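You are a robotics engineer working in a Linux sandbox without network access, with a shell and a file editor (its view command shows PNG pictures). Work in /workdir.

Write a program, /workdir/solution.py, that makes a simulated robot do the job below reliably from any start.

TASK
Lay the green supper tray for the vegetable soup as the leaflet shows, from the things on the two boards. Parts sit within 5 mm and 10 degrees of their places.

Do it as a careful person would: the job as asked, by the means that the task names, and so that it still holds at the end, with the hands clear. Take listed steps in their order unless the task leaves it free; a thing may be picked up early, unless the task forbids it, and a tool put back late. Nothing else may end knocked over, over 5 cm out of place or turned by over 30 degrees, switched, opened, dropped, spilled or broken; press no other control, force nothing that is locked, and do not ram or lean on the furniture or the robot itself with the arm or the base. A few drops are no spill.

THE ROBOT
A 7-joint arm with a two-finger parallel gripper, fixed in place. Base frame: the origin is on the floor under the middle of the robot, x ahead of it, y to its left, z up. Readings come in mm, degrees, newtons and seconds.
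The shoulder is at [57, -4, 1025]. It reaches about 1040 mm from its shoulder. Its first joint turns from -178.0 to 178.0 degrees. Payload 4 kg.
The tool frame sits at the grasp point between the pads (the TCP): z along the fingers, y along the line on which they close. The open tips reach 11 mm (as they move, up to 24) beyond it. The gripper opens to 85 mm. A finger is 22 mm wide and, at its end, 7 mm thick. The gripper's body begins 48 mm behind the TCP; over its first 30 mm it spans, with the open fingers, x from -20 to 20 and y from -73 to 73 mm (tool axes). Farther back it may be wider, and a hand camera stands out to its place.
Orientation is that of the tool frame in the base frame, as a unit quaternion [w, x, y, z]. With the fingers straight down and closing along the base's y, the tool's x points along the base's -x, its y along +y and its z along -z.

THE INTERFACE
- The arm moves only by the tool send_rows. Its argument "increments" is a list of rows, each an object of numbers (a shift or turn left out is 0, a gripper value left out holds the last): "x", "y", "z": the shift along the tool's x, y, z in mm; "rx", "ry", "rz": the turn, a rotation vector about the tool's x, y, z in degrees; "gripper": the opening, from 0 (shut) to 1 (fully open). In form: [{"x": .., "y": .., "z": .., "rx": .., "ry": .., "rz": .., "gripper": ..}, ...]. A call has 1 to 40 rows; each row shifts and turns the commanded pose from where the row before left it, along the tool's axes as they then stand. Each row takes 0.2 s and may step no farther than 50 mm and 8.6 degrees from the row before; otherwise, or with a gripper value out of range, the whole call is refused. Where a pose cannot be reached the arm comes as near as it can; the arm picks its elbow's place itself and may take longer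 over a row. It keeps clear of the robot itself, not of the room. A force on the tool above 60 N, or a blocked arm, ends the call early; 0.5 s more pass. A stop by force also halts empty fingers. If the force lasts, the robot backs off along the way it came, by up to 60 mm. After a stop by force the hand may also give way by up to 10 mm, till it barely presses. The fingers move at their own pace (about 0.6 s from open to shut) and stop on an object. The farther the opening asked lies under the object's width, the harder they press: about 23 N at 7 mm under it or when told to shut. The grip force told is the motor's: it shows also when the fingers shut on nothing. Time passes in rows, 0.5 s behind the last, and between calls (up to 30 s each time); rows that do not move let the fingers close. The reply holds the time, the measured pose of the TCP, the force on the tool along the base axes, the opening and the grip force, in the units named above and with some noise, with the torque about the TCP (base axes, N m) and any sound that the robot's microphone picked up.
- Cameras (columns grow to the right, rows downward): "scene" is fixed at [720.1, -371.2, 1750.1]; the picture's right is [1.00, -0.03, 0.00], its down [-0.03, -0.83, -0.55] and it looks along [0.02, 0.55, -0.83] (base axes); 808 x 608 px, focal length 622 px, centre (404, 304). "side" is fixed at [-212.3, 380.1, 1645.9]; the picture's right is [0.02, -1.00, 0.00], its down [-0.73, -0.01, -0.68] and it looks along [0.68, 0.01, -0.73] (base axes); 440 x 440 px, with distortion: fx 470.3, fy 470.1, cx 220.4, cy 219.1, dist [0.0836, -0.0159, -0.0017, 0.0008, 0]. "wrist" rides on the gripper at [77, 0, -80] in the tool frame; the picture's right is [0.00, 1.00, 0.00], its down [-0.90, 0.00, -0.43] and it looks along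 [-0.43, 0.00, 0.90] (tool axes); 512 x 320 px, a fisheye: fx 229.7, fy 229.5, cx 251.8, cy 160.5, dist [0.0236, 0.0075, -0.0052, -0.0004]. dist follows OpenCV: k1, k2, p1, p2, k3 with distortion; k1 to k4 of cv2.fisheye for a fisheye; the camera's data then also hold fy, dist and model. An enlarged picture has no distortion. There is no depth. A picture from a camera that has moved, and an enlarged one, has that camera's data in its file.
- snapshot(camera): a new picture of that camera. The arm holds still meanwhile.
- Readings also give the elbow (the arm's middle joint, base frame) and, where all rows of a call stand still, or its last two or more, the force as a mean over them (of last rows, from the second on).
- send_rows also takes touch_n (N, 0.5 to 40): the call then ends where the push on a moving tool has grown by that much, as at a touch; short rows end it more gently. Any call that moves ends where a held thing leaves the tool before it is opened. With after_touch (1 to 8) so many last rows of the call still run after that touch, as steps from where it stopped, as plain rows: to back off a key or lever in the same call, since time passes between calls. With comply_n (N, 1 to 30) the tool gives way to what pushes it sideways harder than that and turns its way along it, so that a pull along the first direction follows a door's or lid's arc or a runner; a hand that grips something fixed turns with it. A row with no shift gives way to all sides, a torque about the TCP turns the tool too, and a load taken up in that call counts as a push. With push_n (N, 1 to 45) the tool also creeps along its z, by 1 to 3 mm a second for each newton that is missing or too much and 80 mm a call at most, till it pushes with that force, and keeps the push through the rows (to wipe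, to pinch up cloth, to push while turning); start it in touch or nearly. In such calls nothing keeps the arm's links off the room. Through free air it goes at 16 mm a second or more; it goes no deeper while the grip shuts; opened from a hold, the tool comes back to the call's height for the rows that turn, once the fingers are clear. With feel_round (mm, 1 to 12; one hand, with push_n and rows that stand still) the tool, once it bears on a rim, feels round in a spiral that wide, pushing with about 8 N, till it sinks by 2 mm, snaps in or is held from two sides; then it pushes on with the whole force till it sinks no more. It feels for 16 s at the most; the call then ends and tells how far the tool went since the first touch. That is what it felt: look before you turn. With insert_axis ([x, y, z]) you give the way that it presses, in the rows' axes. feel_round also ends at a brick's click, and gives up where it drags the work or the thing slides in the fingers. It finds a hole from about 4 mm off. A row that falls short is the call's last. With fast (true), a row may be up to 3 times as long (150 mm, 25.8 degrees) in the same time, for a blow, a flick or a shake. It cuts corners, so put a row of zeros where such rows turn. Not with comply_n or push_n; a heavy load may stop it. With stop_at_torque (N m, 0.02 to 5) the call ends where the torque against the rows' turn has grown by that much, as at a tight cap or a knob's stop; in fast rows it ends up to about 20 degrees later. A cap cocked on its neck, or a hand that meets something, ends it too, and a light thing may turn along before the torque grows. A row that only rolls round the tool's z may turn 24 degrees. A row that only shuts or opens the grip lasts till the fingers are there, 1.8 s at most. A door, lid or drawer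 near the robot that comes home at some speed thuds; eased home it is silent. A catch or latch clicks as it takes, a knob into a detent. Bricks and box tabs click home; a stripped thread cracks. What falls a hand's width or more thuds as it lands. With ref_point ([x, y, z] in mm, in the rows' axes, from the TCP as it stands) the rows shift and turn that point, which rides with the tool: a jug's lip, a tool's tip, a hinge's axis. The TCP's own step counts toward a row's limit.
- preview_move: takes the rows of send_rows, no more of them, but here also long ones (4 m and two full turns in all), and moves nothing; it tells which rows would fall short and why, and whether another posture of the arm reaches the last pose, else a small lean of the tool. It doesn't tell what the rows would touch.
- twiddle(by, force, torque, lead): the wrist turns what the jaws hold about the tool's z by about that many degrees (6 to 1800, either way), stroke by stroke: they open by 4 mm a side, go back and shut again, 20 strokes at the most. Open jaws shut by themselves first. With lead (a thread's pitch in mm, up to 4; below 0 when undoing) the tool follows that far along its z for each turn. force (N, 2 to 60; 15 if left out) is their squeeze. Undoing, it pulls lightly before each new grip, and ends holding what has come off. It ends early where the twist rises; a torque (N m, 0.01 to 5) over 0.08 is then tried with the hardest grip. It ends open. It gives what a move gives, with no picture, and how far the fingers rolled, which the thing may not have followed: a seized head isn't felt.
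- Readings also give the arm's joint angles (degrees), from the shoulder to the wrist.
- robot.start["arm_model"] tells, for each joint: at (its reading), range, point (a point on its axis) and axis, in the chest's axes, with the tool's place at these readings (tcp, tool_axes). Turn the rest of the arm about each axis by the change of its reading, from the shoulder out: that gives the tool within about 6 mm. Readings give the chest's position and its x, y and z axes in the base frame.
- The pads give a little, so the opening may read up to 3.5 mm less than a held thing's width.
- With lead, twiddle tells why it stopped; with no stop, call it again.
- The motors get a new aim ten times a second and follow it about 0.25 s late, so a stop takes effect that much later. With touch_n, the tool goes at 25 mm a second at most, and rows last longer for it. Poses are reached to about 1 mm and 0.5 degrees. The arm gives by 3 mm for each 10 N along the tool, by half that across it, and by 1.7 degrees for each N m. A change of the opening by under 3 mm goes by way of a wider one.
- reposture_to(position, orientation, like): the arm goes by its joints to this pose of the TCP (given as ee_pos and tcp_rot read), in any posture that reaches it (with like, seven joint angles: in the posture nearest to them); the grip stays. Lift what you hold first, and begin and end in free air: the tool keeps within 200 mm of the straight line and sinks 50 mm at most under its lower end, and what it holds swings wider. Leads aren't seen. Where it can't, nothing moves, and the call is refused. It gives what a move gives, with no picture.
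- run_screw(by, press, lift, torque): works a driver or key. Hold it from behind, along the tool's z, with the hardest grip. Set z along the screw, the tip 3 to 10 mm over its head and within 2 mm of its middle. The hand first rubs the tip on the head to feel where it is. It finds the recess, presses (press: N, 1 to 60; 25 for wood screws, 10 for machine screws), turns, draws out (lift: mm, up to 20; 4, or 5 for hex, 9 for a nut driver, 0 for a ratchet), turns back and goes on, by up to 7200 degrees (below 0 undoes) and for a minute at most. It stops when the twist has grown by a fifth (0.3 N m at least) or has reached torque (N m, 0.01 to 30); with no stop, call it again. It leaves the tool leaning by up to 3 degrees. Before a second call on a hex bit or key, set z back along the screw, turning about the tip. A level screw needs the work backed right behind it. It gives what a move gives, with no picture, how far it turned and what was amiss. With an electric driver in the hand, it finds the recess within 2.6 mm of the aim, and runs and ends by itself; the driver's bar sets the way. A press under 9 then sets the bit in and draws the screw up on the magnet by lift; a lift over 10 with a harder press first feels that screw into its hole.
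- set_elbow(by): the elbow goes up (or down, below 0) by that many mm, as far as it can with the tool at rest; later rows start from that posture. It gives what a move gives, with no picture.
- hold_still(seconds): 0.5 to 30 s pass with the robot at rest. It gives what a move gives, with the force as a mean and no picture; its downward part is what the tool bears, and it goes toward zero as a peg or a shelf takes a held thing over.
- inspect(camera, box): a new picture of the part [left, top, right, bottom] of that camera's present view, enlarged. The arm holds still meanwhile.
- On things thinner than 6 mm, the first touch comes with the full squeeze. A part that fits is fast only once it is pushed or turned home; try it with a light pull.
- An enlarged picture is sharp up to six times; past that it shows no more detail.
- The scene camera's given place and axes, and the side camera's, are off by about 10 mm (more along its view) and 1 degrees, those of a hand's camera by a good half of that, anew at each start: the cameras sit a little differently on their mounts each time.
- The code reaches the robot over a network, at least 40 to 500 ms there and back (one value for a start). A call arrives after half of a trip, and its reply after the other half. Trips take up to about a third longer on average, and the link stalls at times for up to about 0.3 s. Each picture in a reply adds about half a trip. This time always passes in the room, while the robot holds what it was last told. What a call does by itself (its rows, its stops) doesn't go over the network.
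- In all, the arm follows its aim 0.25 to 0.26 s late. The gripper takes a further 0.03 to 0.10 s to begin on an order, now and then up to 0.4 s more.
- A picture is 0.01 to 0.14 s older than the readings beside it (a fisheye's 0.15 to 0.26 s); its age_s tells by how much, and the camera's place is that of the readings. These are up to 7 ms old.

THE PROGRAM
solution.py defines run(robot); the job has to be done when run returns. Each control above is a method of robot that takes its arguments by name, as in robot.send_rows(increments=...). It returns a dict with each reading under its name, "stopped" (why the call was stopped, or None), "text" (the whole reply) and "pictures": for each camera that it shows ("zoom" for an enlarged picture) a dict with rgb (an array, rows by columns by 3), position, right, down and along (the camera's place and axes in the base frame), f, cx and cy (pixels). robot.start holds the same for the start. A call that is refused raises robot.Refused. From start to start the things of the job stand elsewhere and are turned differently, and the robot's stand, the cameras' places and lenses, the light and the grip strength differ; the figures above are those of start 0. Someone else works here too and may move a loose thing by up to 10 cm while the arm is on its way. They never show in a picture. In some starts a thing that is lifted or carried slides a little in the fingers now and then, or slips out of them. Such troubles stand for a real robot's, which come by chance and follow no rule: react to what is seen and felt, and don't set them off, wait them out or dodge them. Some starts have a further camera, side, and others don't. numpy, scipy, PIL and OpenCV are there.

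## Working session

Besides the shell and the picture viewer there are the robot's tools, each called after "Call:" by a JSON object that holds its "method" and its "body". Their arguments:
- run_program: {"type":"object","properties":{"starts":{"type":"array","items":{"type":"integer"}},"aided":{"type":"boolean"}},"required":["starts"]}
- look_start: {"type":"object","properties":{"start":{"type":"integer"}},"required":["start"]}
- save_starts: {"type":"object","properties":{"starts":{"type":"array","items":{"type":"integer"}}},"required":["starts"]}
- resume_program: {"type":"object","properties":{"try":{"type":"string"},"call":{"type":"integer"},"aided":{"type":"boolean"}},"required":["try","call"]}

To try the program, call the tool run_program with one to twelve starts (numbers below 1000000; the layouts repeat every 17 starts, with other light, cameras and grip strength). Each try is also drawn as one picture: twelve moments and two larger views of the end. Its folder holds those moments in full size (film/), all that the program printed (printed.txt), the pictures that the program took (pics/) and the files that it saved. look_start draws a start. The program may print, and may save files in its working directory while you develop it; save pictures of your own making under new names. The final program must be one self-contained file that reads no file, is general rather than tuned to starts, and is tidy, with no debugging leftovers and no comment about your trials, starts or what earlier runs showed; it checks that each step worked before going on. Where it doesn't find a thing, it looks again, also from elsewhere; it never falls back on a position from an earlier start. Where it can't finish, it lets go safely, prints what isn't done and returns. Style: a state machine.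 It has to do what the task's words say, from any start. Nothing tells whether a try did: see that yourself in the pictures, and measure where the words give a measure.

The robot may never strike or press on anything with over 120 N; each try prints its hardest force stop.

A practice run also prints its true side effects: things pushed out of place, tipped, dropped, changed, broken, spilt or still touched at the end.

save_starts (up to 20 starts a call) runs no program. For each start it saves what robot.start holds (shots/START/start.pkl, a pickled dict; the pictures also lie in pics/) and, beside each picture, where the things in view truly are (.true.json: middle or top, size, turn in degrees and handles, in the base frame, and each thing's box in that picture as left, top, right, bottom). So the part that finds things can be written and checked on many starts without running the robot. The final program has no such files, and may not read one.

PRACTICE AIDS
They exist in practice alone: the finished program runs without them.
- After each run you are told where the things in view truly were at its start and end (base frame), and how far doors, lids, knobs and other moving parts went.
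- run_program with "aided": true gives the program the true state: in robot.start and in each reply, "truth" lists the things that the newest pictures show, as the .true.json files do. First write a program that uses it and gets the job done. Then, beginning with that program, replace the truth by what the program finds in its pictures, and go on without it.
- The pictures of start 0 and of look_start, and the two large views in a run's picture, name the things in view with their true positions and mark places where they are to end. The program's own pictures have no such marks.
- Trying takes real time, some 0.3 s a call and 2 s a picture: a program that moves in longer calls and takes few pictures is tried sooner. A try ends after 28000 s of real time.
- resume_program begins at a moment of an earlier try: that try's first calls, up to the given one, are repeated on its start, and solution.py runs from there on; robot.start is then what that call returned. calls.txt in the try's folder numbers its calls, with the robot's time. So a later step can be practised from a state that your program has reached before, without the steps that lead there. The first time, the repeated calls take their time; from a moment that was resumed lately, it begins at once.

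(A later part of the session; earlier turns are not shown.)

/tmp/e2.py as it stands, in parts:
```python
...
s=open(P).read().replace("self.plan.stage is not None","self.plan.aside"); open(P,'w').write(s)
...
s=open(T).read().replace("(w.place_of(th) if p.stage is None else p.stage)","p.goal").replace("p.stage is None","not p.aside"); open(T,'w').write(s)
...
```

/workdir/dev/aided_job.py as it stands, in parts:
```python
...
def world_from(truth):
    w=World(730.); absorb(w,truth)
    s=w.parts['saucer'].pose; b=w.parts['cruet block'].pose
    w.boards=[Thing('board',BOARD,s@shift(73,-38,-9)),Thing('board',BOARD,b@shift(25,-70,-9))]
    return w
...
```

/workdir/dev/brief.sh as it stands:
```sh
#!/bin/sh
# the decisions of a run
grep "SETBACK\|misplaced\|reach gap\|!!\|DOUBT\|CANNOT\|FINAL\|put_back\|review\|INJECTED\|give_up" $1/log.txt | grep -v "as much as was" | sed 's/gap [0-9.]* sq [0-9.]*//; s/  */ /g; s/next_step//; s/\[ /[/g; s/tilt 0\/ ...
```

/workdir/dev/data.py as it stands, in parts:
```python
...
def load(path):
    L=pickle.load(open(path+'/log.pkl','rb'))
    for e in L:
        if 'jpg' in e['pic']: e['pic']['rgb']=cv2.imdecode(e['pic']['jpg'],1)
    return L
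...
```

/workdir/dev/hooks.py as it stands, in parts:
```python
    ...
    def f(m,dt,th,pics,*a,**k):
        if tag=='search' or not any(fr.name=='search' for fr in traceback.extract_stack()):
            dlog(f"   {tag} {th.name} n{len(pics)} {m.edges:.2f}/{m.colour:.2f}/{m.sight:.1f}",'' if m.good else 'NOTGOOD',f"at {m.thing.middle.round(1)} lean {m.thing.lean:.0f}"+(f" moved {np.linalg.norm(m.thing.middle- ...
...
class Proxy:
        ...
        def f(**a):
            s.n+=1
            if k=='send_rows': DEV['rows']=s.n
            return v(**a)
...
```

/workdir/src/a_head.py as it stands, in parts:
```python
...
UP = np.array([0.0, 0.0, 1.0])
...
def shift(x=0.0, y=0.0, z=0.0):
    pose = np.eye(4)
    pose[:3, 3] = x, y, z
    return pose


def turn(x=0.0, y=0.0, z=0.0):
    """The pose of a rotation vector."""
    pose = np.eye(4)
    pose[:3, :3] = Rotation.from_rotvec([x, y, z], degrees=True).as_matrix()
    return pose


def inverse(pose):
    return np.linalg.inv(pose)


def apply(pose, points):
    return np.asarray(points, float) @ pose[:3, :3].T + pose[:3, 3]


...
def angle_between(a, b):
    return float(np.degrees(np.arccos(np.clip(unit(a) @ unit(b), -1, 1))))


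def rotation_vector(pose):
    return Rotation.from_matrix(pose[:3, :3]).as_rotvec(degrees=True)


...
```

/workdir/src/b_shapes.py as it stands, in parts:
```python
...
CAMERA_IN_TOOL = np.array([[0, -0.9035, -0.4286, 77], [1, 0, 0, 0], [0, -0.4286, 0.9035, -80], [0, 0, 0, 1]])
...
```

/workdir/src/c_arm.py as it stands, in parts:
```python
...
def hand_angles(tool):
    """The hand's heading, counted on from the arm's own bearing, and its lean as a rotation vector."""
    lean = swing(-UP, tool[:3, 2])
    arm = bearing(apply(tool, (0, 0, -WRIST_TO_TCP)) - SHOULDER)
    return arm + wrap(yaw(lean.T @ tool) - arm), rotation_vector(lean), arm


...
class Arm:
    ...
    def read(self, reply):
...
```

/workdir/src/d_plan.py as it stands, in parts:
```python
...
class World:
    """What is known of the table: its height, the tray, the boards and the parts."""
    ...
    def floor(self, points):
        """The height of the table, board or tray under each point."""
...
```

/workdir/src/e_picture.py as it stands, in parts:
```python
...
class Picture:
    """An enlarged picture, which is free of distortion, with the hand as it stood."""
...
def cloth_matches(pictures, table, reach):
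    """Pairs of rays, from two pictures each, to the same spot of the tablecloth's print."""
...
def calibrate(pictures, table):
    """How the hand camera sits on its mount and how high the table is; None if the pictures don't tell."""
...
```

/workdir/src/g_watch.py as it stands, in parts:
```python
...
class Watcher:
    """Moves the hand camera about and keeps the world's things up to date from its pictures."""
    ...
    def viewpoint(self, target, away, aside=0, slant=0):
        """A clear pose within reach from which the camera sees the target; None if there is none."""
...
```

```bash
cd /workdir; for k in 10 11; do sh dev/brief.sh runs/016_start$k 130 | grep -v "pot reach\|cruet reach"; python -m dev.mv runs/016_start$k 2.5; done; grep -h calibrate runs/01[456]*/log.txt
```

```text
 147.0 cruet block reach score 24.3 w54 pick -44 [-14. -14. 0.] place -47 call 27
 176.9 !! stopped in row 9: the held thing left the tool; the commanded pose is [] [772.6, 137.9, 819.6] [0.5, 0.5, -0.7]
 176.9 SETBACK it slipped out of the fingers
 231.1 cruet block reach score 24.3 w54 pick -45 [-14. -14. 0.] place -47
 299.4 cruet block  misplaced [0.6 0.1] out/side 0.4 0.4 ERR [-0.3 -0.5 -0.1] yaw -0.5 TRAY ERR [0.1 -0.7 0.7] yaw -0.4
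 390.9 salt pot  misplaced [1.1 0. ] out/side 1.1 -0.1 ERR [-0.3 -1.1 -0.1] TRAY ERR [0.1 -0.7 0.7] yaw -0.4
 484.2 pepper pot  misplaced [1.3 0. ] out/side 1.2 0.4 ERR [0.2 -0.8 -0.1] TRAY ERR [0.1 -0.7 0.7] yaw -0.4
 567.1 olive oil cruet  misplaced [1.5 0. ] out/side 1.5 0.1 ERR [-0. -0. -0.6] TRAY ERR [0.1 -0.7 0.7] yaw -0.4
 654.4 almond oil cruet  misplaced [1.5 0. ] out/side 1.4 -0.4 ERR [-0.6 -1. -0.6] TRAY ERR [0.1 -0.7 0.7] yaw -0.4
 665.3 saucer reach score 23.8 w4 pick -15 [43. -12. 0.] place -2 call 232
 735.9 saucer  misplaced [2.3 0. ] out/side -2.3 0.0 ERR [-0.6 -0.4 -0.1] TRAY ERR [0.1 -0.7 0.7] yaw -0.4
 735.9 saucer reach score 31.7 w4 pick 13 [49. 11. 0.] place 13
 813.8 saucer  misplaced [0.9 0. ] out/side -0.2 0.9 ERR [-0.1 -1.3 -0.1] TRAY ERR [-0. -0.8 0.7] yaw -0.5
 830.5 bowl reach score 35.6 w4 pick 60 [-4. -8. 0.] place 58 call 299
 896.7 bowl  misplaced [1.1 0. ] out/side -0.3 -1.0 ERR [0.2 -1. 0.4] TRAY ERR [-0. -0.8 0.7] yaw -0.5
 910.7 toast rack reach score 30.8 w53 pick 139 [7. 8. 0.] place 43 call 334
 977.9 toast rack  misplaced [0.3 0.2] out/side 0.2 -0.1 ERR [-0.1 -0.6 0.4] yaw 0.4 TRAY ERR [0.3 -0.6 0.7] yaw -0.4
1001.0 far toast reach score 18.5 w11 pick -44 [-10. -11. 0.] place -48 call 365
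1066.9 far toast  misplaced [1.1 0.4] out/side 0.5 1.0 ERR [0.3 -0.3 -0.1] yaw -0.0 TRAY ERR [0.3 -0.6 0.7] yaw -0.4
1082.7 middle toast reach score 22.6 w11 pick -44 [-14. -14. 0.] place -48 call 396
1154.4 middle toast  misplaced [0.9 0.3] out/side 0.3 0.8 ERR [-0.5 -1. -0.1] yaw 0.2 TRAY ERR [0.3 -0.6 0.7] yaw -0.4
1169.8 near toast reach score 23.8 w11 pick -44 [-7. -7. 0.] place -48 call 431
1240.2 DOUBT far toast
1240.2 near toast  misplaced [1.3 0.5] out/side -1.1 0.6 ERR [-0. -1. -0.1] yaw 0.3 TRAY ERR [0.3 -0.6 0.7] yaw -0.4
1260.5 spoon reach score 23.6 w13.5 pick 139 [26. 30. 0.] place 43 call 465
1338.0 spoon  misplaced [1.5 0.1] out/side 1.5 -0.0 ERR [-1.7 -1.5 -0.1] tilt 0/23 yaw -0.4 TRAY ERR [0.1 -0.6 0.7] yaw -0.5
1338.0 spoon review 
1384.0 FINAL [('cruet ', 0.7, 0.0), ('salt p', 1.2, 0.0), ('pepper', 1.4, 0.0), ('olive ', 1.5, 0.0), ('almond', 2.1, 0.0), ('sauc
710-713 saucer release: yellow saucer [466. 347. 749.] -> [466. 345. 744.] yaw -29.0->-30.0 tcp [463. 282. 781.] -> [462. 279. 764.]
788-791 saucer release: yellow saucer [466. 344. 747.] -> [466. 344. 744.] yaw -30.0->-30.0 tcp [480. 279. 773.] -> [479. 277. 763.]
 137.7 cruet block reach score 24.7 w54 pick -43 [-14. -15. 0.] place -45 call 27
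 201.0 cruet block  misplaced [0.4 0.1] out/side 0.4 0.0 ERR [-0. -0.4 0. ] yaw 0.4 TRAY ERR [-0.1 0.3 0.8] yaw -0.5
 285.6 salt pot  misplaced [1.1 0. ] out/side 0.6 1.0 ERR [-0.4 -0.6 0. ] TRAY ERR [-0.1 0.3 0.8] yaw -0.5
 374.3 pepper pot  misplaced [1.5 0. ] out/side 1.5 -0.2 ERR [-0.2 -0.4 0. ] TRAY ERR [-0.1 0.3 0.8] yaw -0.5
 460.8 olive oil cruet  misplaced [0.8 0. ] out/side 0.7 -0.3 ERR [-0.2 0.3 -0.5] TRAY ERR [-0.1 0.3 0.8] yaw -0.5
 547.4 almond oil cruet  misplaced [0.6 0. ] out/side -0.3 -0.5 ERR [-0.1 0.1 -0.5] TRAY ERR [-0.1 0.3 0.8] yaw -0.5
 559.7 saucer reach score 23.0 w4 pick -30 [39. -22. 0.] place -15 call 204
 619.7 !! ['out of reach, approached as far as the arm can: row 10 (row 10: joint 7 at its end (1 is at the shoulder); short by 8.
 619.7 SETBACK the arm fell short
 640.4 saucer  misplaced [1.6 0. ] out/side -0.5 -1.5 ERR [-0.2 0.1 0. ] TRAY ERR [-0.1 0.3 0.8] yaw -0.5
 645.6 bowl reach score 35.7 w4 pick 60 [-4. -8. 0.] place 60 call 237
 707.8 bowl  misplaced [1. 0.] out/side 0.9 -0.5 ERR [0.1 -0.1 0.5] TRAY ERR [-0.1 0.3 0.8] yaw -0.5
 720.7 toast rack reach score 31.3 w53 pick 130 [8. 6. 0.] place 45 call 272
 789.6 toast rack  misplaced [0.3 0.4] out/side 0.2 -0.1 ERR [0.5 -0.4 0.5] yaw -0.1 TRAY ERR [0.2 0.1 0.8] yaw -0.5
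 812.1 far toast reach score 18.0 w11 pick -44 [-14. -15. 0.] place -45 call 307
 879.2 far toast  misplaced [1.5 0.3] out/side -1.2 1.0 ERR [-0.5 0.1 0. ] yaw -0.1 TRAY ERR [0.2 0.1 0.8] yaw -0.5
 895.0 middle toast reach score 16.3 w11 pick -43 [-10. -11. 0.] place -44 call 340
 962.9 middle toast  misplaced [0.8 0.2] out/side 0.2 0.8 ERR [-0.4 -0.5 0. ] yaw -0.1 TRAY ERR [0.2 0.1 0.8] yaw -0.5
 978.9 near toast reach score 23.9 w11 pick -43 [-7. -7. 0.] place -44 call 374
1047.7 near toast  misplaced [1.6 0.4] out/side -1.6 0.4 ERR [0.2 -0.6 0. ] yaw -0.3 TRAY ERR [0.2 0.1 0.8] yaw -0.5
1062.9 spoon reach score 24.1 w13 pick 130 [23. 19. 0.] place 45 call 409
1133.5 DOUBT far toast
1133.5 DOUBT middle toast
1133.5 spoon  misplaced [0.8 0.2] out/side 0.7 -0.3 ERR [-1.2 -1.5 0. ] tilt 0/23 yaw 0.3 TRAY ERR [0.2 0.1 0.8] yaw -0.5
1133.5 spoon review 
1185.1 FINAL [('cruet ', 0.5, 0.1), ('salt p', 1.2, 0.0), ('pepper', 1.7, 0.0), ('olive ', 0.8, 0.0), ('almond', 0.7, 0.0), ('sauc
603-605 saucer release: yellow saucer [433. 369. 749.] -> [432. 367. 744.] yaw -33.0->-34.0 tcp [418. 307. 781.] -> [416. 303. 765.]
  35.5    calibrate (array([6.2, 2. , 7.1]), array([ 0.19, -0.46,  0.09]), 729.6)
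  38.8    calibrate (array([-1.3, -2.2, -5.6]), array([-0.41,  0.16, -0.51]), 730.8)
  37.5    calibrate (array([-1.8, -2.3, -6.6]), array([-0.22,  0.14,  0.1 ]), 730.5)
  38.5    calibrate (array([-1.6,  0.4, -0.9]), array([ 0.24, -0.03, -0.43]), 730.3)
  38.2    calibrate (array([  0.6,   3.2, -10.7]), array([-0.14, -0.01,  0.21]), 730.0)
  39.1    calibrate (array([-1.2,  1.7, -2.1]), array([ 0.2 , -0.65, -0.15]), 730.7)
  38.1    calibrate (array([ 0.8, -0.3,  1.3]), array([-0.54,  0.11, -0.3 ]), 730.8)
  39.5    calibrate (array([-2. ,  3.5, -8.7]), array([0.06, 0.14, 0.48]), 732.3)
```

```bash
cd /workdir; for r in 016_start9 016_start10 016_start11; do echo == $r; awk '/saucer reach/{p=1} /bowl look/{p=0} p' runs/$r/log.txt | grep "track saucer\|release\|!!" | sed 's/gap [0-9.]* sq [0-9.]*//; s/  */ /g' | cut -c1-170; done; grep -h "release gap" runs/016_start9/log.txt | sed 's/gap [0-9.]* sq [0-9.]*//; s/  */ /g'
```

```text
== 016_start9
 614.1 track saucer n1 0.76/0.94/0.8 at [290.1 666. 750.1] lean 0 moved 3.0 ERR [-1.9 -3. 2.3] tilt 0/0 0.6s
 628.8 track saucer n1 0.94/0.95/0.8 at [290.4 667.1 767.6] lean 13 moved 1.5 ERR [-0.5 -1.7 1.7] tilt 13/14 0.8s
 643.8 track saucer n1 0.89/0.92/0.7 at [444.4 349.1 778.6] lean 13 moved 1.0 ERR [-0.6 -1.6 2.8] tilt 13/14 0.8s
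 654.6 !! stopped in row 7: the force on the tool changed by as much as was aske [] [427.3, 289.7, 781.0] [-0.6, 0.0, -0.2]
 654.6 saucer release seat err [ 0.1 0.5 -0. ] F [-0.6 0. -0.2]
 681.9 track saucer n3 0.78/0.83/3.0 at [443.8 351.2 744.3] lean 0 moved 4.4 ERR [-1.2 0.2 1.5] tilt 0/0 0.7s
 695.9 track saucer n1 0.82/0.63/0.8 at [441.8 352.8 744.3] lean 0 moved 2.6 ERR [-3.2 1.8 1.5] tilt 0/0 0.6s
 707.6 !! stopped in row 6: the force on the tool changed by as much as was aske [] [372.4, 372.0, 771.7] [0.4, -0.4, 0.0]
 718.1 track saucer n1 0.94/0.87/1.0 at [444. 351.4 744.3] lean 0 moved 0.4 ERR [-1. 0.4 1.5] tilt 0/0 0.6s
 729.3 track saucer n1 0.76/0.87/0.8 at [445.3 349.5 744.3] lean 0 moved 2.3 ERR [ 0.3 -1.5 1.5] tilt 0/0 0.6s
 744.2 track saucer n1 0.84/0.86/0.8 at [443.8 349.5 768.2] lean 7 moved 1.9 ERR [-0.2 -1.3 1.4] tilt 7/8 0.8s
 748.1 track saucer n1 0.83/0.90/0.8 at [443.6 348.5 776. ] lean 8 moved 0.5 ERR [-0.4 -0.3 1.2] tilt 8/8 0.5s
 754.3 !! stopped in row 8: the force on the tool changed by as much as was aske [] [459.4, 283.6, 772.3] [0.4, -0.1, 0.1]
 754.3 saucer release seat err [-0.4 -0.3 -1.6] F [ 0.4 -0.1 0.1]
 781.3 track saucer n3 0.73/0.82/3.0 at [442.6 349.3 744.3] lean 0 moved 3.0 ERR [-1.4 0.3 1.5] tilt 0/0 0.7s
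 796.6 track saucer n1 0.75/0.86/0.8 at [444. 347.7 744.3] lean 0 moved 2.1 ERR [ 0. -1.3 1.5] tilt 0/0 0.6s
 813.0 track saucer n1 0.84/0.87/0.8 at [443.8 348.6 768.9] lean 8 moved 2.7 ERR [-0.2 -1.3 2.1] tilt 8/8 0.7s
 821.2 track saucer n1 0.86/0.86/0.8 at [444.3 348.4 776.2] lean 8 moved 0.7 ERR [ 0.3 -0.4 1.4] tilt 8/9 0.9s
 831.0 !! stopped in row 9: the force on the tool changed by as much as was aske [] [459.7, 283.4, 772.3] [0.5, 0.4, -0.5]
 831.0 saucer release seat err [-0.1 -0.7 -1.3] F [ 0.5 0.4 -0.5]
 858.4 track saucer n3 0.76/0.82/3.0 at [441.9 349.1 744.3] lean 0 moved 3.3 ERR [-1.1 0.1 1.5] tilt 0/0 0.7s
== 016_start10
 678.4 track saucer n1 0.83/0.95/0.8 at [252.7 634.8 748.5] lean 0 moved 1.4 ERR [-0.3 -2.2 0.7] tilt 0/0 0.6s
 687.8 track saucer n1 0.94/0.96/0.8 at [252.3 634.5 764. ] lean 13 moved 0.4 ERR [ 0.4 -0.2 0.2] tilt 13/13 0.8s
 697.7 track saucer n1 0.92/0.94/0.8 at [465.7 344. 777.1] lean 14 moved 1.2 ERR [-0.3 -1.7 0.2] tilt 14/14 0.8s
 709.3 !! stopped in row 7: the force on the tool changed by as much as was aske [] [462.7, 281.7, 781.0] [0.3, 0.0, -0.7]
 709.3 saucer release seat err [ 0.5 0.3 -0.5] F [ 0.3 0. -0.7]
 735.9 track saucer n3 0.90/0.86/3.0 at [465.4 344.6 742.7] lean 0 moved 2.3 ERR [-0.6 -0.4 -0.1] tilt 0/0 0.7s
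 751.0 track saucer n1 0.71/0.88/0.8 at [465.8 344.9 742.7] lean 0 moved 0.6 ERR [-0.2 -0.1 -0.1] tilt 0/0 0.6s
 769.6 track saucer n1 0.89/0.91/0.8 at [465.9 344.5 766.2] lean 8 moved 2.4 ERR [ 0.9 -1.3 0.4] tilt 8/8 0.8s
 775.1 track saucer n1 0.90/0.91/0.8 at [464.5 344.1 773.8] lean 8 moved 1.0 ERR [ 0.4 -0.8 1. ] tilt 8/8 0.8s
 786.5 !! stopped in row 7: the force on the tool changed by as much as was aske [] [479.7, 278.6, 772.9] [0.8, 0.4, -0.7]
 786.5 saucer release seat err [ 1.2 -0.6 0.1] F [ 0.8 0.4 -0.7]
 813.8 track saucer n3 0.92/0.85/3.0 at [465.9 342.7 742.7] lean 0 moved 0.8 ERR [-0.1 -1.3 -0.1] tilt 0/0 0.7s
== 016_start11
 572.2 track saucer n1 0.86/0.95/0.8 at [253.2 625.3 748.6] lean 0 moved 1.3 ERR [-0.8 -1.7 0.8] tilt 0/0 0.6s
 583.2 track saucer n1 0.94/0.95/0.8 at [252.2 624.7 765.2] lean 13 moved 1.1 ERR [ 0.4 -1.1 0.4] tilt 13/14 0.7s
 595.4 track saucer n1 0.93/0.90/0.8 at [433.7 368.8 777.2] lean 13 moved 0.5 ERR [ 0.8 -0.9 1.4] tilt 13/14 0.8s
 601.6 !! stopped in row 6: the force on the tool changed by as much as was aske [] [416.5, 305.6, 781.3] [0.3, 0.0, -0.4]
 601.6 saucer release seat err [-1.1 -1.8 0.5] F [ 0.3 0. -0.4]
 619.7 !! ['out of reach, approached as far as the arm can: row 10 (row 10: joint 7 at its end (1 is at the shoulder); short by 8.0 mm and 5.0 degrees)'] [349.9, 380.0, 8
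 640.4 track saucer n1 0.93/0.87/1.0 at [431.8 367.1 742.8] lean 0 moved 1.6 ERR [-0.2 0.1 0. ] tilt 0/0 0.6s
 199.3 cruet block release seat err [ 0.3 0.4 -0.2] F [ 0.3 -0.8 0. ]
 287.6 salt pot release seat err [0.6 0.4 0.4] F [0.3 0.4 1.1]
 385.9 pepper pot release seat err [0.1 0.7 0.1] F [ 0.3 -0.5 0.3]
 475.1 olive oil cruet release seat err [ 0.2 -0.7 1.3] F [ 0.3 0.2 -0.1]
 560.4 almond oil cruet release seat err [ 1. -0.7 1.2] F [ 0.7 -0.5 1.3]
 654.6 saucer release seat err [ 0.1 0.5 -0. ] F [-0.6 0. -0.2]
 754.3 saucer release seat err [-0.4 -0.3 -1.6] F [ 0.4 -0.1 0.1]
 831.0 saucer release seat err [-0.1 -0.7 -1.3] F [ 0.5 0.4 -0.5]
 923.1 bowl release seat err [ 0.5 1.8 -0.9] F [ 0. 0.2 -0.9]
 993.5 bowl release seat err [-0.1 0.1 0.3] F [ 0.1 -0.2 -0.2]
1083.3 toast rack release seat err [ 1.3 -0.7 0.7] F [ 1.1 -0.3 1. ]
1173.8 far toast release seat err [ 0.4 0.6 -0.1] F [-0.1 -1.1 1. ]
1261.6 middle toast release seat err [ 0.8 1.1 -0.1] F [0.1 0.1 0. ]
1355.8 near toast release seat err [0.6 1.2 0.3] F [-0.2 0.3 1.2]
1450.7 spoon release seat err [-0.3 -0.1 1. ] F [ 0. -0.3 0.6]
```

```bash
cd /workdir; awk '$1>327 && $1<395' runs/016_start9/log.txt | sed 's/  */ /g' | cut -c1-190; cat dev/tr.py
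```

```text
 327.4 pic 25
 327.4 track pepper pot n1 0.63/0.58/1.0 at [736.4 106.6 771.8] lean 0 moved 0.6 ERR [-0.6 0.6 2.8] tilt 0/0 0.6s
 327.4 search pepper pot n1 0.63/0.58/1.0 at [736.4 106.6 771.8] lean 0 ERR [-0.6 0.6 2.8] tilt 0/0 0.7s
 327.4 pepper pot choose_grasp gap 84.9 sq 0.1 
 327.4 pepper pot reach gap 84.9 sq 0.1 score 26.9 w31 pick 0 [-0. -0. 0.] place -1 call 104
 337.9 pic 26
 337.9 track pepper pot n1 0.78/0.42/1.0 at [737.3 106.4 771.8] lean 0 moved 0.9 ERR [0.3 0.4 2.8] tilt 0/0 0.6s
 351.5 pepper pot grip gap 44.8 sq 0.0 
 354.9 pic 27
 354.9 track pepper pot n1 0.84/0.36/0.7 at [735.6 107.2 799.6] lean 1 moved 1.3 ERR [-0.4 0.2 1.6] tilt 1/0 0.7s
 354.9 pepper pot carry gap 30.8 sq 33.0 
 354.9 route [(737, 107, 38), (758, 168, 31), (743, 208, 31), (718, 240, 38), (687, 268, 38), (652, 294, 51), (616, 319, 51)] 0.4s
 364.5 pic 28
 364.5 track pepper pot n1 0.79/0.59/0.7 at [588.9 337.9 808. ] lean 0 moved 0.1 ERR [-0.1 0.9 1. ] tilt 0/1 0.4s
 364.5 pic 29
 364.5 track cruet block n1 0.54/0.44/0.6 at [571.4 353.7 748.5] lean 0 moved 1.2 ERR [-1.6 -0.3 1.5] tilt 0/0 yaw 1.8 0.4s
 364.5 pepper pot set_down gap 30.8 sq 33.2 
 367.9 !! stopped in row 8: the force on the tool changed by as much as was aske [] [590.0, 338.7, 811.4] [-0.8, -1.2, -1.1]
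 369.1 !! stopped in row 3: the force on the tool changed by as much as was aske [] [589.8, 338.6, 811.1] [-1.3, -0.3, -0.2]
 369.1 pic 30
 369.1 track pepper pot n1 0.79/0.57/0.5 at [590.6 339.3 790.6] lean 1 moved 0.3 ERR [-0.4 0.3 1.6] tilt 1/1 0.7s
 369.1 SETBACK it stops short of its place
 369.1 pepper pot recover gap 30.8 sq 33.1 
 371.7 pepper pot carry gap 30.8 sq 33.1 
 371.7 route [(588, 338, 62), (588, 338, 62), (588, 338, 62), (588, 338, 62), (588, 338, 62), (588, 338, 62), (588, 338, 62), (588, 338, 62), (589, 338, 62)] 0.1s
 379.2 pic 31
 379.2 track pepper pot n1 0.79/0.58/0.7 at [588.8 337.5 808.2] lean 0 moved 0.1 ERR [-1.2 0.5 1.2] tilt 0/0 0.7s
 379.2 pic 32
 379.2 track cruet block n1 0.56/0.48/0.6 at [572.7 355.1 748.5] lean 0 moved 1.0 ERR [-0.3 1.1 1.5] tilt 0/0 yaw 0.3 0.6s
 379.2 pepper pot set_down gap 30.8 sq 32.7 
 385.9 !! stopped in row 7: the force on the tool changed by as much as was aske [] [588.2, 337.5, 792.1] [0.3, -0.5, 0.3]
 385.9 pepper pot release gap 30.8 sq 32.3 seat err [0.1 0.7 0.1] F [ 0.3 -0.5 0.3]
 390.5 pepper pot check gap 37.6 sq 0.0 
from dev.lib import *
T=pickle.load(open(sys.argv[1]+'/trace.pkl','rb'))
for t,st,tool,gap,sq,F,j,truth in T:
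    if any(float(a)<=t<=float(b) for a,b in zip(sys.argv[2::2],sys.argv[3::2])):
        x=''
        if truth:
            q=min([q for q in truth if q['name'] in NAMES or 'toast half' in q['name']],key=lambda q:np.linalg.norm(tool[:3,3]-q['centre'])); x=f"{q['name']} {q['centre']} in hand {apply(inverse(tool),q['centre']).round(1)} tilt {q['tilt']}"
        print(t,st,tool[:3,3].round(1),round(hand_angles(tool)[0]),'gap',gap,'sq',sq,F,x)
```

```bash
cd /workdir; for r in runs/01[345]*; do echo == $r; grep "saucer\|bowl" $r/log.txt | grep "misplaced \[ *[0-9]\.\|release gap\|reach gap" | sed 's/gap [0-9.]* sq [0-9.]*//; s/  */ /g' | cut -c1-130; done
```

```text
== runs/013_start2
 464.3 saucer reach score 24.8 pick 165 [ 39. -10. 0.] place 88
 516.0 saucer release seat err [ 1.1 0. -0.1] F [-0.4 -0.6 -0.7]
 533.3 saucer choose_grasp misplaced [3.9 0. ] ERR [ 0.5 -0.5 -0.9] tilt 0/0
 533.3 saucer reach score 31.8 pick 13 [49. 11. 0.] place 13
 577.6 saucer release seat err [ 0.2 -0.7 -2. ] F [ 0.1 -0.2 0.4]
 589.4 saucer next_step misplaced [2.1 0. ] ERR [ 0.1 0.1 -0.9] tilt 0/0
 594.1 bowl reach score 35.6 pick 60 [4. 8. 0.] place 28
 633.8 bowl release seat err [ 1.4 0.5 -0.8] F [ 0.2 -0.2 -0.6]
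 641.2 bowl next_step misplaced [2.6 0. ] ERR [-0.3 -0.6 -0.4] tilt 0/0
== runs/014_start2
 453.9 saucer reach score 24.8 pick -15 [ 39. -10. 0.] place -2
 503.1 saucer release seat err [-0.8 -1.2 0.1] F [ 0.2 -1.1 -0.1]
 522.8 saucer choose_grasp misplaced [3.6 0. ] out/side -3.5 -1.0 ERR [ 0.7 -0.4 -1.2] tilt 0/0
 522.8 saucer reach score 31.8 pick 13 [49. 11. 0.] place 13
 563.8 saucer release seat err [-0.5 -0.2 0.5] F [-0.3 -0.5 -0.6]
 576.8 saucer next_step misplaced [1.7 0. ] out/side -1.6 -0.3 ERR [-0.1 -0.4 -1.2] tilt 0/0
 582.2 bowl reach score 35.6 pick 60 [-4. -8. 0.] place 58
 628.9 bowl release seat err [-0.7 -0.8 -0.7] F [-0.7 -0.3 0.8]
 637.4 bowl next_step misplaced [0.9 0. ] out/side -0.0 0.9 ERR [ 0.5 -0.1 -0.7] tilt 0/0
== runs/014_start3
 499.5 saucer reach score 23.8 pick -15 [ 43. -12. 0.] place -16
 609.6 saucer reach score 23.5 pick -15 [ 43. -12. 0.] place 14
 668.4 saucer release seat err [ 0.6 0.1 -0.4] F [-0.1 0. -1.3]
 689.0 saucer next_step misplaced [2.4 0. ] out/side -2.4 0.4 ERR [ 0.1 0.5 -0. ] tilt 0/0
 857.9 bowl reach score 35.5 pick 60 [-4. -8. 0.] place 59
 903.5 bowl release seat err [ 0.2 1. -1.1] F [0.1 1. 0.6]
 913.2 bowl next_step misplaced [1.7 0. ] out/side 1.2 -1.2 ERR [-0.4 0.1 0.5] tilt 0/0
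== runs/014_start5
 566.9 saucer reach score 23.9 pick -15 [ 43. -12. 0.] place -7
 672.5 saucer choose_grasp misplaced [4.148e+02 4.000e-01] out/side -373.5 180.3 ERR [0.7 0.1 0. ] tilt 0/0
 672.5 saucer reach score 21.9 pick 165 [ 44. -12. 0.] place 113
 775.6 saucer choose_grasp misplaced [3.957e+02 3.000e-01] out/side -342.3 198.6 ERR [ 0.8 0.3 -0.1] tilt 0/0
 775.6 saucer reach score 23.0 pick 0 [50. 0. 0.] place -15
== runs/015_start7
== runs/015_start8
 972.1 saucer reach score 24.0 pick -15 [ 43. -12. 0.] place -11
1051.4 saucer reach score 23.2 pick -15 [ 48. -13. 0.] place -11
1108.8 saucer release seat err [ 0.3 -0.5 -0.7] F [0.3 0.3 0.2]
1128.0 saucer next_step misplaced [0.1 0. ] out/side -0.1 0.0 ERR [-0.3 -0.4 -0.8] tilt 0/0
1133.8 bowl reach score 35.5 pick 60 [-4. -8. 0.] place 64
1238.1 bowl reach score 35.4 pick 45 [ -8. -11. 0.] place 34
1289.6 bowl release seat err [ 0.9 0.8 -0.1] F [ 0. -0.2 0.7]
1298.2 bowl next_step misplaced [1. 0.] out/side -0.3 1.0 ERR [-0.7 0.4 -0.3] tilt 0/0
```

```bash
cd /workdir; python -m dev.tr runs/016_start9 360 391 | cut -c1-170; python -m dev.tr runs/016_start9 695 708 | cut -c1-170
```

```text
363.0 pepper pot carry [585.8 337.1 827.8] -1 gap 30.8 sq 32.4 [-0.9  0.  -0.1] pepper pot [587.0, 337.0, 806.0] in hand [ 0.8  0.2 21.8] tilt 1
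364.5 pepper pot carry [588.1 337.3 828.3] -1 gap 30.8 sq 33.2 [-0.4 -0.8  0. ] pepper pot [589.0, 337.0, 807.0] in hand [ 0.5  0.4 21.3] tilt 1
367.9 pepper pot set_down [590.  338.7 811.4] -1 gap 30.8 sq 32.2 [-0.8 -1.2 -1.1] pepper pot [591.0, 339.0, 790.0] in hand [ 0.6 -0.2 21.4] tilt 1
369.1 pepper pot set_down [589.8 338.6 811.1] -1 gap 30.8 sq 33.1 [-1.3 -0.3 -0.2] pepper pot [591.0, 339.0, 789.0] in hand [ 0.8 -0.3 22.1] tilt 1
371.7 pepper pot recover [586.9 337.  828.4] -1 gap 30.8 sq 33.1 [-0.1  0.9 -0.1] pepper pot [588.0, 337.0, 807.0] in hand [ 0.9 -0.1 21.4] tilt 1
374.8 pepper pot carry [588.  337.7 827.8] -1 gap 30.8 sq 32.5 [-0.9 -0.2 -0.7] pepper pot [589.0, 338.0, 806.0] in hand [ 0.8 -0.4 21.8] tilt 0
376.3 pepper pot carry [588.2 335.6 828.5] 0 gap 30.8 sq 32.2 [ 0.4  0.1 -0.7] pepper pot [589.0, 336.0, 807.0] in hand [ 0.8 -0.2 21.5] tilt 0
377.8 pepper pot carry [587.7 336.7 829.1] -1 gap 30.8 sq 33.1 [ 0.   0.7 -0.6] pepper pot [589.0, 337.0, 808.0] in hand [ 1.1 -0.2 21.1] tilt 0
379.2 pepper pot carry [588.3 336.7 828.7] -1 gap 30.8 sq 32.7 [ 0.  -0.4  0. ] pepper pot [590.0, 337.0, 807.0] in hand [ 1.5 -0.2 21.7] tilt 0
383.8 pepper pot set_down [588.5 336.2 794.6] -1 gap 30.8 sq 32.5 [ 0.3 -0.4 -1. ] pepper pot [590.0, 336.0, 773.0] in hand [ 1.3  0.3 21.6] tilt 0
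385.9 pepper pot set_down [588.2 337.5 792.1] -1 gap 30.8 sq 32.3 [ 0.3 -0.5  0.3] pepper pot [589.0, 338.0, 771.0] in hand [ 0.6 -0.4 21.1] tilt 0
387.9 pepper pot release [587.9 336.3 791.9] -1 gap 37.6 sq 0.1 [-0.1  0.1  0.5] pepper pot [589.0, 338.0, 770.0] in hand [ 0.9 -1.6 21.9] tilt 0
390.5 pepper pot release [587.7 337.2 838.9] -1 gap 37.6 sq 0.0 [ 0.6 -0.2 -0.1] pepper pot [589.0, 338.0, 770.0] in hand [ 0.6 -0.4 68.9] tilt 0
695.9 saucer reach [363.6 375.1 794.6] 74 gap 17.1 sq 0.0 [-0.2 -0.1  0.7] yellow saucer [445.0, 351.0, 744.0] in hand [-0.4 15.3 97.6] tilt 0
698.3 saucer reach [362.4 374.  796.4] 74 gap 17.1 sq 0.1 [-0.1 -0.3  0.3] yellow saucer [445.0, 351.0, 744.0] in hand [ 0.6 15.5 99.3] tilt 0
699.8 saucer reach [363.6 374.1 795.5] 74 gap 17.1 sq 0.0 [-0.4  0.5  0.2] yellow saucer [445.0, 351.0, 744.0] in hand [ 0.2 14.6 98. ] tilt 0
701.3 saucer reach [363.7 373.5 780.2] 74 gap 17.1 sq 0.1 [-0.4  0.7  0.4] yellow saucer [445.0, 351.0, 744.0] in hand [ 0.8 26.2 88. ] tilt 0
702.8 saucer reach [362.9 375.1 779.3] 74 gap 17.1 sq 0.1 [-0.2  0.2 -0.2] yellow saucer [445.0, 351.0, 744.0] in hand [-0.2 28.3 88.1] tilt 0
704.3 saucer reach [363.7 373.8 779.3] 74 gap 17.1 sq 0.1 [0.3 0.4 0.7] yellow saucer [445.0, 351.0, 744.0] in hand [ 0.2 27.1 87.4] tilt 0
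705.7 saucer reach [363.7 374.8 779.3] 74 gap 17.1 sq 0.0 [0.5 0.  0. ] yellow saucer [445.0, 351.0, 744.0] in hand [-0.8 27.3 87.6] tilt 0
707.6 saucer reach [372.4 372.  771.7] 74 gap 17.1 sq 0.0 [ 0.4 -0.4  0. ] yellow saucer [445.0, 351.0, 744.0] in hand [-0.5 27.3 75.7] tilt 0
```

```bash
cd /workdir; cat dev/lib.py dev/data.py; ls runs/016_start9 runs/011_start22
```

```text
import glob as _g
for _f in sorted(_g.glob('/workdir/src/[a-z]_*.py')): exec(compile(open(_f).read(),_f,'exec'))
_s=open('/workdir/dev/aided_job.py').read(); exec(_s[:_s.index('def view_pose')])
from dev.data import *
import time
CAL=pickle.load(open('/workdir/dev/calib.pkl','rb'))
def full_pose(t,shape):
    return true_pose(t,shape)
def dataset(r):
    """yields (entry, picture, dict of true things)"""
    L=load(r); w,m,z=CAL[r]; world=world_from([t for e in L[:5] for t in e['truth']][::-1] if 0 else pickle.load(open(f"/workdir/shots/{int(r.split('start')[1])%17}/start.pkl",'rb')) and __import__('json').load(open(f"/workdir/shots/{int(r.split('start')[1])%17}/pics/000_scene.true.json"))['things'])
    for e in L:
        if e['tag']=='scene': continue
        p=Picture(e['pic'],e['gap']); p.pose=p.given@m; p.white=w
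        absorb(world,e['truth']); yield e,p,world
def overlay(p,things,others=(),crop=None,up=1):
    im=cv2.resize(p.rgb,None,fx=up,fy=up,interpolation=cv2.INTER_CUBIC)
    for th in things:
        E=Edges(th,p,[o for o in others if o.name!=th.name],2.0); q=E.weights(0,E.tolerance).max(1) if len(E.points) else []
        for (x,y),s in zip((p.project(E.points)+.5)*up-.5,q): cv2.circle(im,(int(x*8),int(y*8)),8,(int(255*(1-s)),int(255*s),255*(s<.3).item()),-1,cv2.LINE_AA,3)
    if crop is not None:
        c=(p.project(crop.middle)*up).astype(int); h=int(crop.shape.radius*1.25*p.scale(crop.middle)*up)
        im=cv2.getRectSubPix(im,(2*h,2*h),tuple(map(float,c)))
    return im
FLAT=(5,5,0,0,0,5)
import sys,pickle,glob,cv2,numpy as np
sys.path.insert(0,'/workdir')
def load(path):
    L=pickle.load(open(path+'/log.pkl','rb'))
    for e in L:
        if 'jpg' in e['pic']: e['pic']['rgb']=cv2.imdecode(e['pic']['jpg'],1)
    return L
SURVEYS=sorted(glob.glob('/workdir/runs/011_*'))
FULL=sorted(glob.glob('/workdir/runs/009_*')+glob.glob('/workdir/runs/010_*'))
def sheet(ims,out='/workdir/pics/a.png',cols=4,S=450):
    o=[]
    for im in ims:
        f=S/max(im.shape[:2]); im=cv2.resize(im,None,fx=f,fy=f,interpolation=cv2.INTER_AREA if f<1 else cv2.INTER_CUBIC); c=np.zeros((S,S,3),np.uint8); c[:im.shape[0],:im.shape[1]]=im if im.ndim==3 else im[...,None]; o.append(c)
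    while len(o)%cols: o.append(np.zeros((S,S,3),np.uint8))
    cv2.imwrite(out,np.vstack([np.hstack(o[k:k+cols]) for k in range(0,len(o),cols)])[:,:,::-1])
runs/011_start22:
calls.txt
film
film.png
log.pkl
pics
printed.txt
solution.py

runs/016_start9:
calls.txt
film
film.png
log.txt
pics
pics.pkl
printed.txt
solution.py
states.pkl
trace.pkl
```

```bash
cd /workdir; cat >> dev/lib.py <<'EOF'
def run_pics(run):
    out=[]
    for e in pickle.load(open(run+'/pics.pkl','rb')):
        g=e['given']; p=Picture(dict(rgb=cv2.imdecode(e['jpg'],1),right=g[:3,0],down=g[:3,1],along=g[:3,2],position=g[:3,3],f=e['f'],cx=e['c'][0]+.5,cy=e['c'][1]+.5),e['gap'])
        p.pose=g@e['mount']; p.white=e['white']; p.e=e; out.append(p)
    return out
EOF
cat > dev/t_cal.py <<'EOF'
from dev.lib import *
for run in sys.argv[1:]:
    P=run_pics(run); white=P[8].white; print(run)
    for p in P: p.white=white
    for name,idx in (('5',range(5)),('5+boards',range(11)),('boards',range(5,11))):
        Q=[P[i] for i in idx]
        for p in Q: p.pose=p.given
        t=time.time(); r=calibrate(Q,730.)
        if r is None: print(name,'none'); continue
        M=cloth_matches(Q,r[1],3)
        def misfit(v):
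            poses=np.array([p.given@shift(*v[:3])@turn(*v[3:6]) for p in Q])[M[...,0].astype(int)]
            rays=np.einsum('mkij,mkj->mki',poses[...,:3,:3],M[...,1:]); s=poses[...,:2,3]+rays[...,:2]*((v[6]-poses[...,2,3])/rays[...,2])[...,None]
            return (s[:,0]-s[:,1]).ravel()
        v=np.r_[r[0][:3,3],rotation_vector(r[0]),r[1]]; f=misfit(v).reshape(-1,2)
        pairs=Counter(map(tuple,M[...,0].astype(int).tolist()))
        print(' ',name,v.round(2),len(M),'med',np.median(np.abs(f)).round(2),f'{time.time()-t:.1f}s', {k:(n,*f[(M[...,0].astype(int)==k).all(1)].mean(0).round(1).tolist()) for k,n in pairs.items()} if name=='5' else '')
EOF
python -m dev.t_cal runs/016_start9 runs/016_start10 runs/016_start11 runs/014_start2
```

```text
runs/016_start9
  5 [-2.0100e+00  3.5300e+00 -8.7700e+00  6.0000e-02  1.3000e-01  4.9000e-01
  7.3232e+02] 520 med 0.32 7.7s {(0, 3): (74, 0.1, -0.3), (0, 2): (44, -0.1, -0.1), (0, 1): (29, -0.2, -0.1), (0, 4): (5, -0.1, 0.0), (1, 3): (69, -0.2, 0.1), (1, 2): (59, -0.3, -0.3), (1, 4): (29, -0.4, 0.2), (2, 3): (106, 0.2, 0.2), (2, 4): (64, 0.1, 0.6), (3, 4): (41, 0.0, 0.1)}
  5+boards [-1.8000e+00  3.3100e+00 -7.4000e+00  9.0000e-02  1.1000e-01  4.5000e-01
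  7.3085e+02] 1536 med 0.27 17.3s 
  boards [-1.0500e+00 -1.2960e+01  5.4870e+01  7.0000e-02  1.0000e-02  5.7000e-01
  7.3245e+02] 188 med 0.18 4.5s 
runs/016_start10
  5 [-1.2200e+00  1.7300e+00 -2.1400e+00  2.0000e-01 -6.5000e-01 -1.5000e-01
  7.3078e+02] 475 med 0.17 6.0s {(0, 3): (68, 0.0, -0.0), (0, 2): (48, -0.1, -0.1), (0, 1): (22, 0.2, 0.1), (0, 4): (4, 0.1, -0.6), (1, 2): (60, -0.4, -0.0), (1, 3): (68, -0.1, 0.1), (1, 4): (24, -0.2, 0.0), (2, 3): (94, 0.4, 0.2), (2, 4): (55, 0.1, 0.1), (3, 4): (32, -0.3, 0.1)}
  5+boards [-1.1600e+00  1.5900e+00 -1.5700e+00  2.0000e-01 -6.6000e-01 -1.8000e-01
  7.3029e+02] 1368 med 0.18 16.3s 
boards none
runs/016_start11
  5 [ 8.0000e-01 -2.5000e-01  1.3500e+00 -5.4000e-01  1.1000e-01 -3.0000e-01
  7.3085e+02] 447 med 0.19 6.7s {(0, 2): (44, 0.2, 0.1), (0, 3): (62, 0.0, 0.2), (0, 1): (16, -0.1, 0.3), (0, 4): (2, 0.1, 0.0), (1, 2): (66, -0.3, -0.0), (1, 3): (59, -0.3, 0.3), (1, 4): (36, -0.2, -0.4), (2, 4): (56, -0.2, -0.1), (2, 3): (85, 0.2, 0.3), (3, 4): (21, -0.2, -0.1)}
  5+boards [ 1.020e+00 -3.800e-01  1.730e+00 -5.500e-01  1.000e-01 -3.100e-01
  7.305e+02] 1230 med 0.18 16.7s 
boards none
runs/014_start2
  5 [ 6.1900e+00  1.9800e+00  7.0900e+00  1.9000e-01 -4.6000e-01  9.0000e-02
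  7.2958e+02] 434 med 0.13 7.1s {(0, 3): (62, 0.1, 0.2), (0, 1): (16, 0.6, 0.5), (0, 2): (49, -0.2, -0.0), (0, 4): (4, 0.3, -0.0), (1, 2): (60, -0.3, -0.1), (1, 3): (55, -0.1, 0.2), (1, 4): (33, -0.0, -0.2), (2, 3): (84, 0.3, 0.2), (2, 4): (47, 0.1, -0.0), (3, 4): (24, -0.2, -0.2)}
  5+boards [ 6.3900e+00  2.1400e+00  6.7600e+00  2.0000e-01 -4.7000e-01  8.0000e-02
  7.2996e+02] 1346 med 0.14 18.4s 
  boards [ 6.0900e+00  3.2000e-01  1.3090e+01  1.7000e-01 -4.4000e-01  1.3000e-01
  7.3003e+02] 264 med 0.08 6.1s 
```

```bash
cd /workdir; cat > dev/t_cal2.py <<'EOF'
from dev.lib import *
import json
w=world_from(json.load(open('shots/9/pics/000_scene.true.json'))['things'])
class A: gap=85
W=Watcher.__new__(Watcher); W.world=World(730.); W.arm=A()
mid=w.tray.middle; along=w.tray.pose[:3,0]*np.sign(np.cross(mid,w.tray.pose[:3,0])[2])
def sim(ways):
    T=[W.viewpoint(mid+along*s,d,a,sl) for s,a,sl,d in ways]; C=[t@CAMERA_IN_TOOL for t in T]
    print([(round(hand_angles(t)[0]-45),round(angle_between(t[:3,2],-UP)),int(t[2,3]-730)) for t in T])
    rng=np.random.default_rng(0); G=np.c_[rng.uniform(-500,500,(900,2))+mid[:2],np.full(900,730.)]
    G=G[(w.floor(G)==730)&((G-mid)@w.tray.pose[:3,1]>-130)]
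    def vis(c):
        l=apply(inverse(c),G); r=l[:,:2]/l[:,2:]
        return (abs(r[:,0])<.95)&(r[:,1]>-.8)&(r[:,1]<np.where(abs(r[:,0])<.35,.6,.2))&(l[:,2]>0)&(l[:,2]<560)
    V=[vis(c) for c in C]; out=[]
    for it in range(40):
        Cn=[c@shift(*rng.normal(0,.2,3))@turn(*rng.normal(0,.03,3)) for c in C]
        M=np.array([[[a,*apply(inverse(Cn[a]),g)],[b,*apply(inverse(Cn[b]),g)]] for a in range(len(C)) for b in range(a) for g in G[V[a]&V[b]]])
        def misfit(v):
            poses=np.array([c@shift(*v[:3])@turn(*v[3:6]) for c in C])[M[...,0].astype(int)]
            rays=np.einsum('mkij,mkj->mki',poses[...,:3,:3],M[...,1:]); s=poses[...,:2,3]+rays[...,:2]*((v[6]-poses[...,2,3])/rays[...,2])[...,None]
            return (s[:,0]-s[:,1]).ravel()
        out.append(least_squares(misfit,[0,0,0,0,0,0,730.]).x)
    print(len(M),np.std(out,0).round(2))
base=[(-330,10,10,340),(0,-70,-10,340),(0,0,10,340),(0,70,0,340),(330,0,10,340)]
sim(base)
sim(base+[(0,-60,35,260),(0,60,35,260)])
sim(base+[(0,-90,35,260),(0,90,35,260)])
sim(base+[(-150,-90,35,240),(150,90,35,240)])
sim(base+[(-150,90,35,240),(150,-90,35,240)])
sim(base+[(-150,-90,35,240),(150,90,35,240),(0,0,-25,260)])
sim(base+[(-150,-100,40,260),(150,100,40,260),(-170,0,0,220),(170,0,0,220)])
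EOF
python -m dev.t_cal2
```

```text
[(-30, 21, 239), (-85, 1, 260), (-15, 21, 239), (55, 11, 253), (17, 21, 239)]
279 [0.18 0.41 1.05 0.03 0.02 0.04 1.09]
[(-30, 21, 239), (-85, 1, 260), (-15, 21, 239), (55, 11, 253), (17, 21, 239), (-75, 46, 174), (45, 46, 174)]
946 [0.18 0.21 0.61 0.03 0.03 0.04 0.51]
[(-30, 21, 239), (-85, 1, 260), (-15, 21, 239), (55, 11, 253), (17, 21, 239), (-105, 31, 180), (75, 46, 174)]
794 [0.15 0.24 0.76 0.04 0.02 0.04 0.68]
[(-30, 21, 239), (-85, 1, 260), (-15, 21, 239), (55, 11, 253), (17, 21, 239), (-117, 31, 162), (90, 46, 158)]
580 [0.17 0.21 0.71 0.03 0.02 0.04 0.67]
[(-30, 21, 239), (-85, 1, 260), (-15, 21, 239), (55, 11, 253), (17, 21, 239), (63, 31, 162), (-90, 31, 162)]
589 [0.26 0.23 0.87 0.04 0.03 0.04 0.83]
[(-30, 21, 239), (-85, 1, 260), (-15, 21, 239), (55, 11, 253), (17, 21, 239), (-117, 31, 162), (90, 46, 158), (-15, 14, 183)]
727 [0.18 0.28 0.37 0.04 0.03 0.03 0.34]
[(-30, 21, 239), (-85, 1, 260), (-15, 21, 239), (55, 11, 253), (17, 21, 239), (-102, 51, 157), (100, 36, 169), (-29, 11, 173), (2, 11, 173)]
837 [0.21 0.2  0.55 0.03 0.03 0.03 0.52]
```

```bash
cd /workdir; python - <<'EOF'
import re
s=open('dev/t_cal2.py').read(); s=s[:s.index('sim(base)')]+"sim(base+[(0,-60,35,260),(0,60,35,260),(0,0,-25,260)])\nsim([(-330,10,10,340),(0,-70,-10,340),(0,70,0,340),(330,0,10,340),(0,-50,35,280),(0,50,35,280),(0,0,-25,280)])\n"
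open('dev/t_cal2.py','w').write(s)
EOF
python -m dev.t_cal2
```

```text
[(-30, 21, 239), (-85, 1, 260), (-15, 21, 239), (55, 11, 253), (17, 21, 239), (-75, 46, 174), (45, 46, 174), (-15, 14, 183)]
1120 [0.17 0.19 0.43 0.02 0.02 0.04 0.36]
[(-30, 21, 239), (-85, 1, 260), (55, 11, 253), (17, 21, 239), (-65, 46, 158), (35, 46, 158), (-15, 14, 201)]
804 [0.19 0.19 0.35 0.02 0.03 0.04 0.3 ]
```

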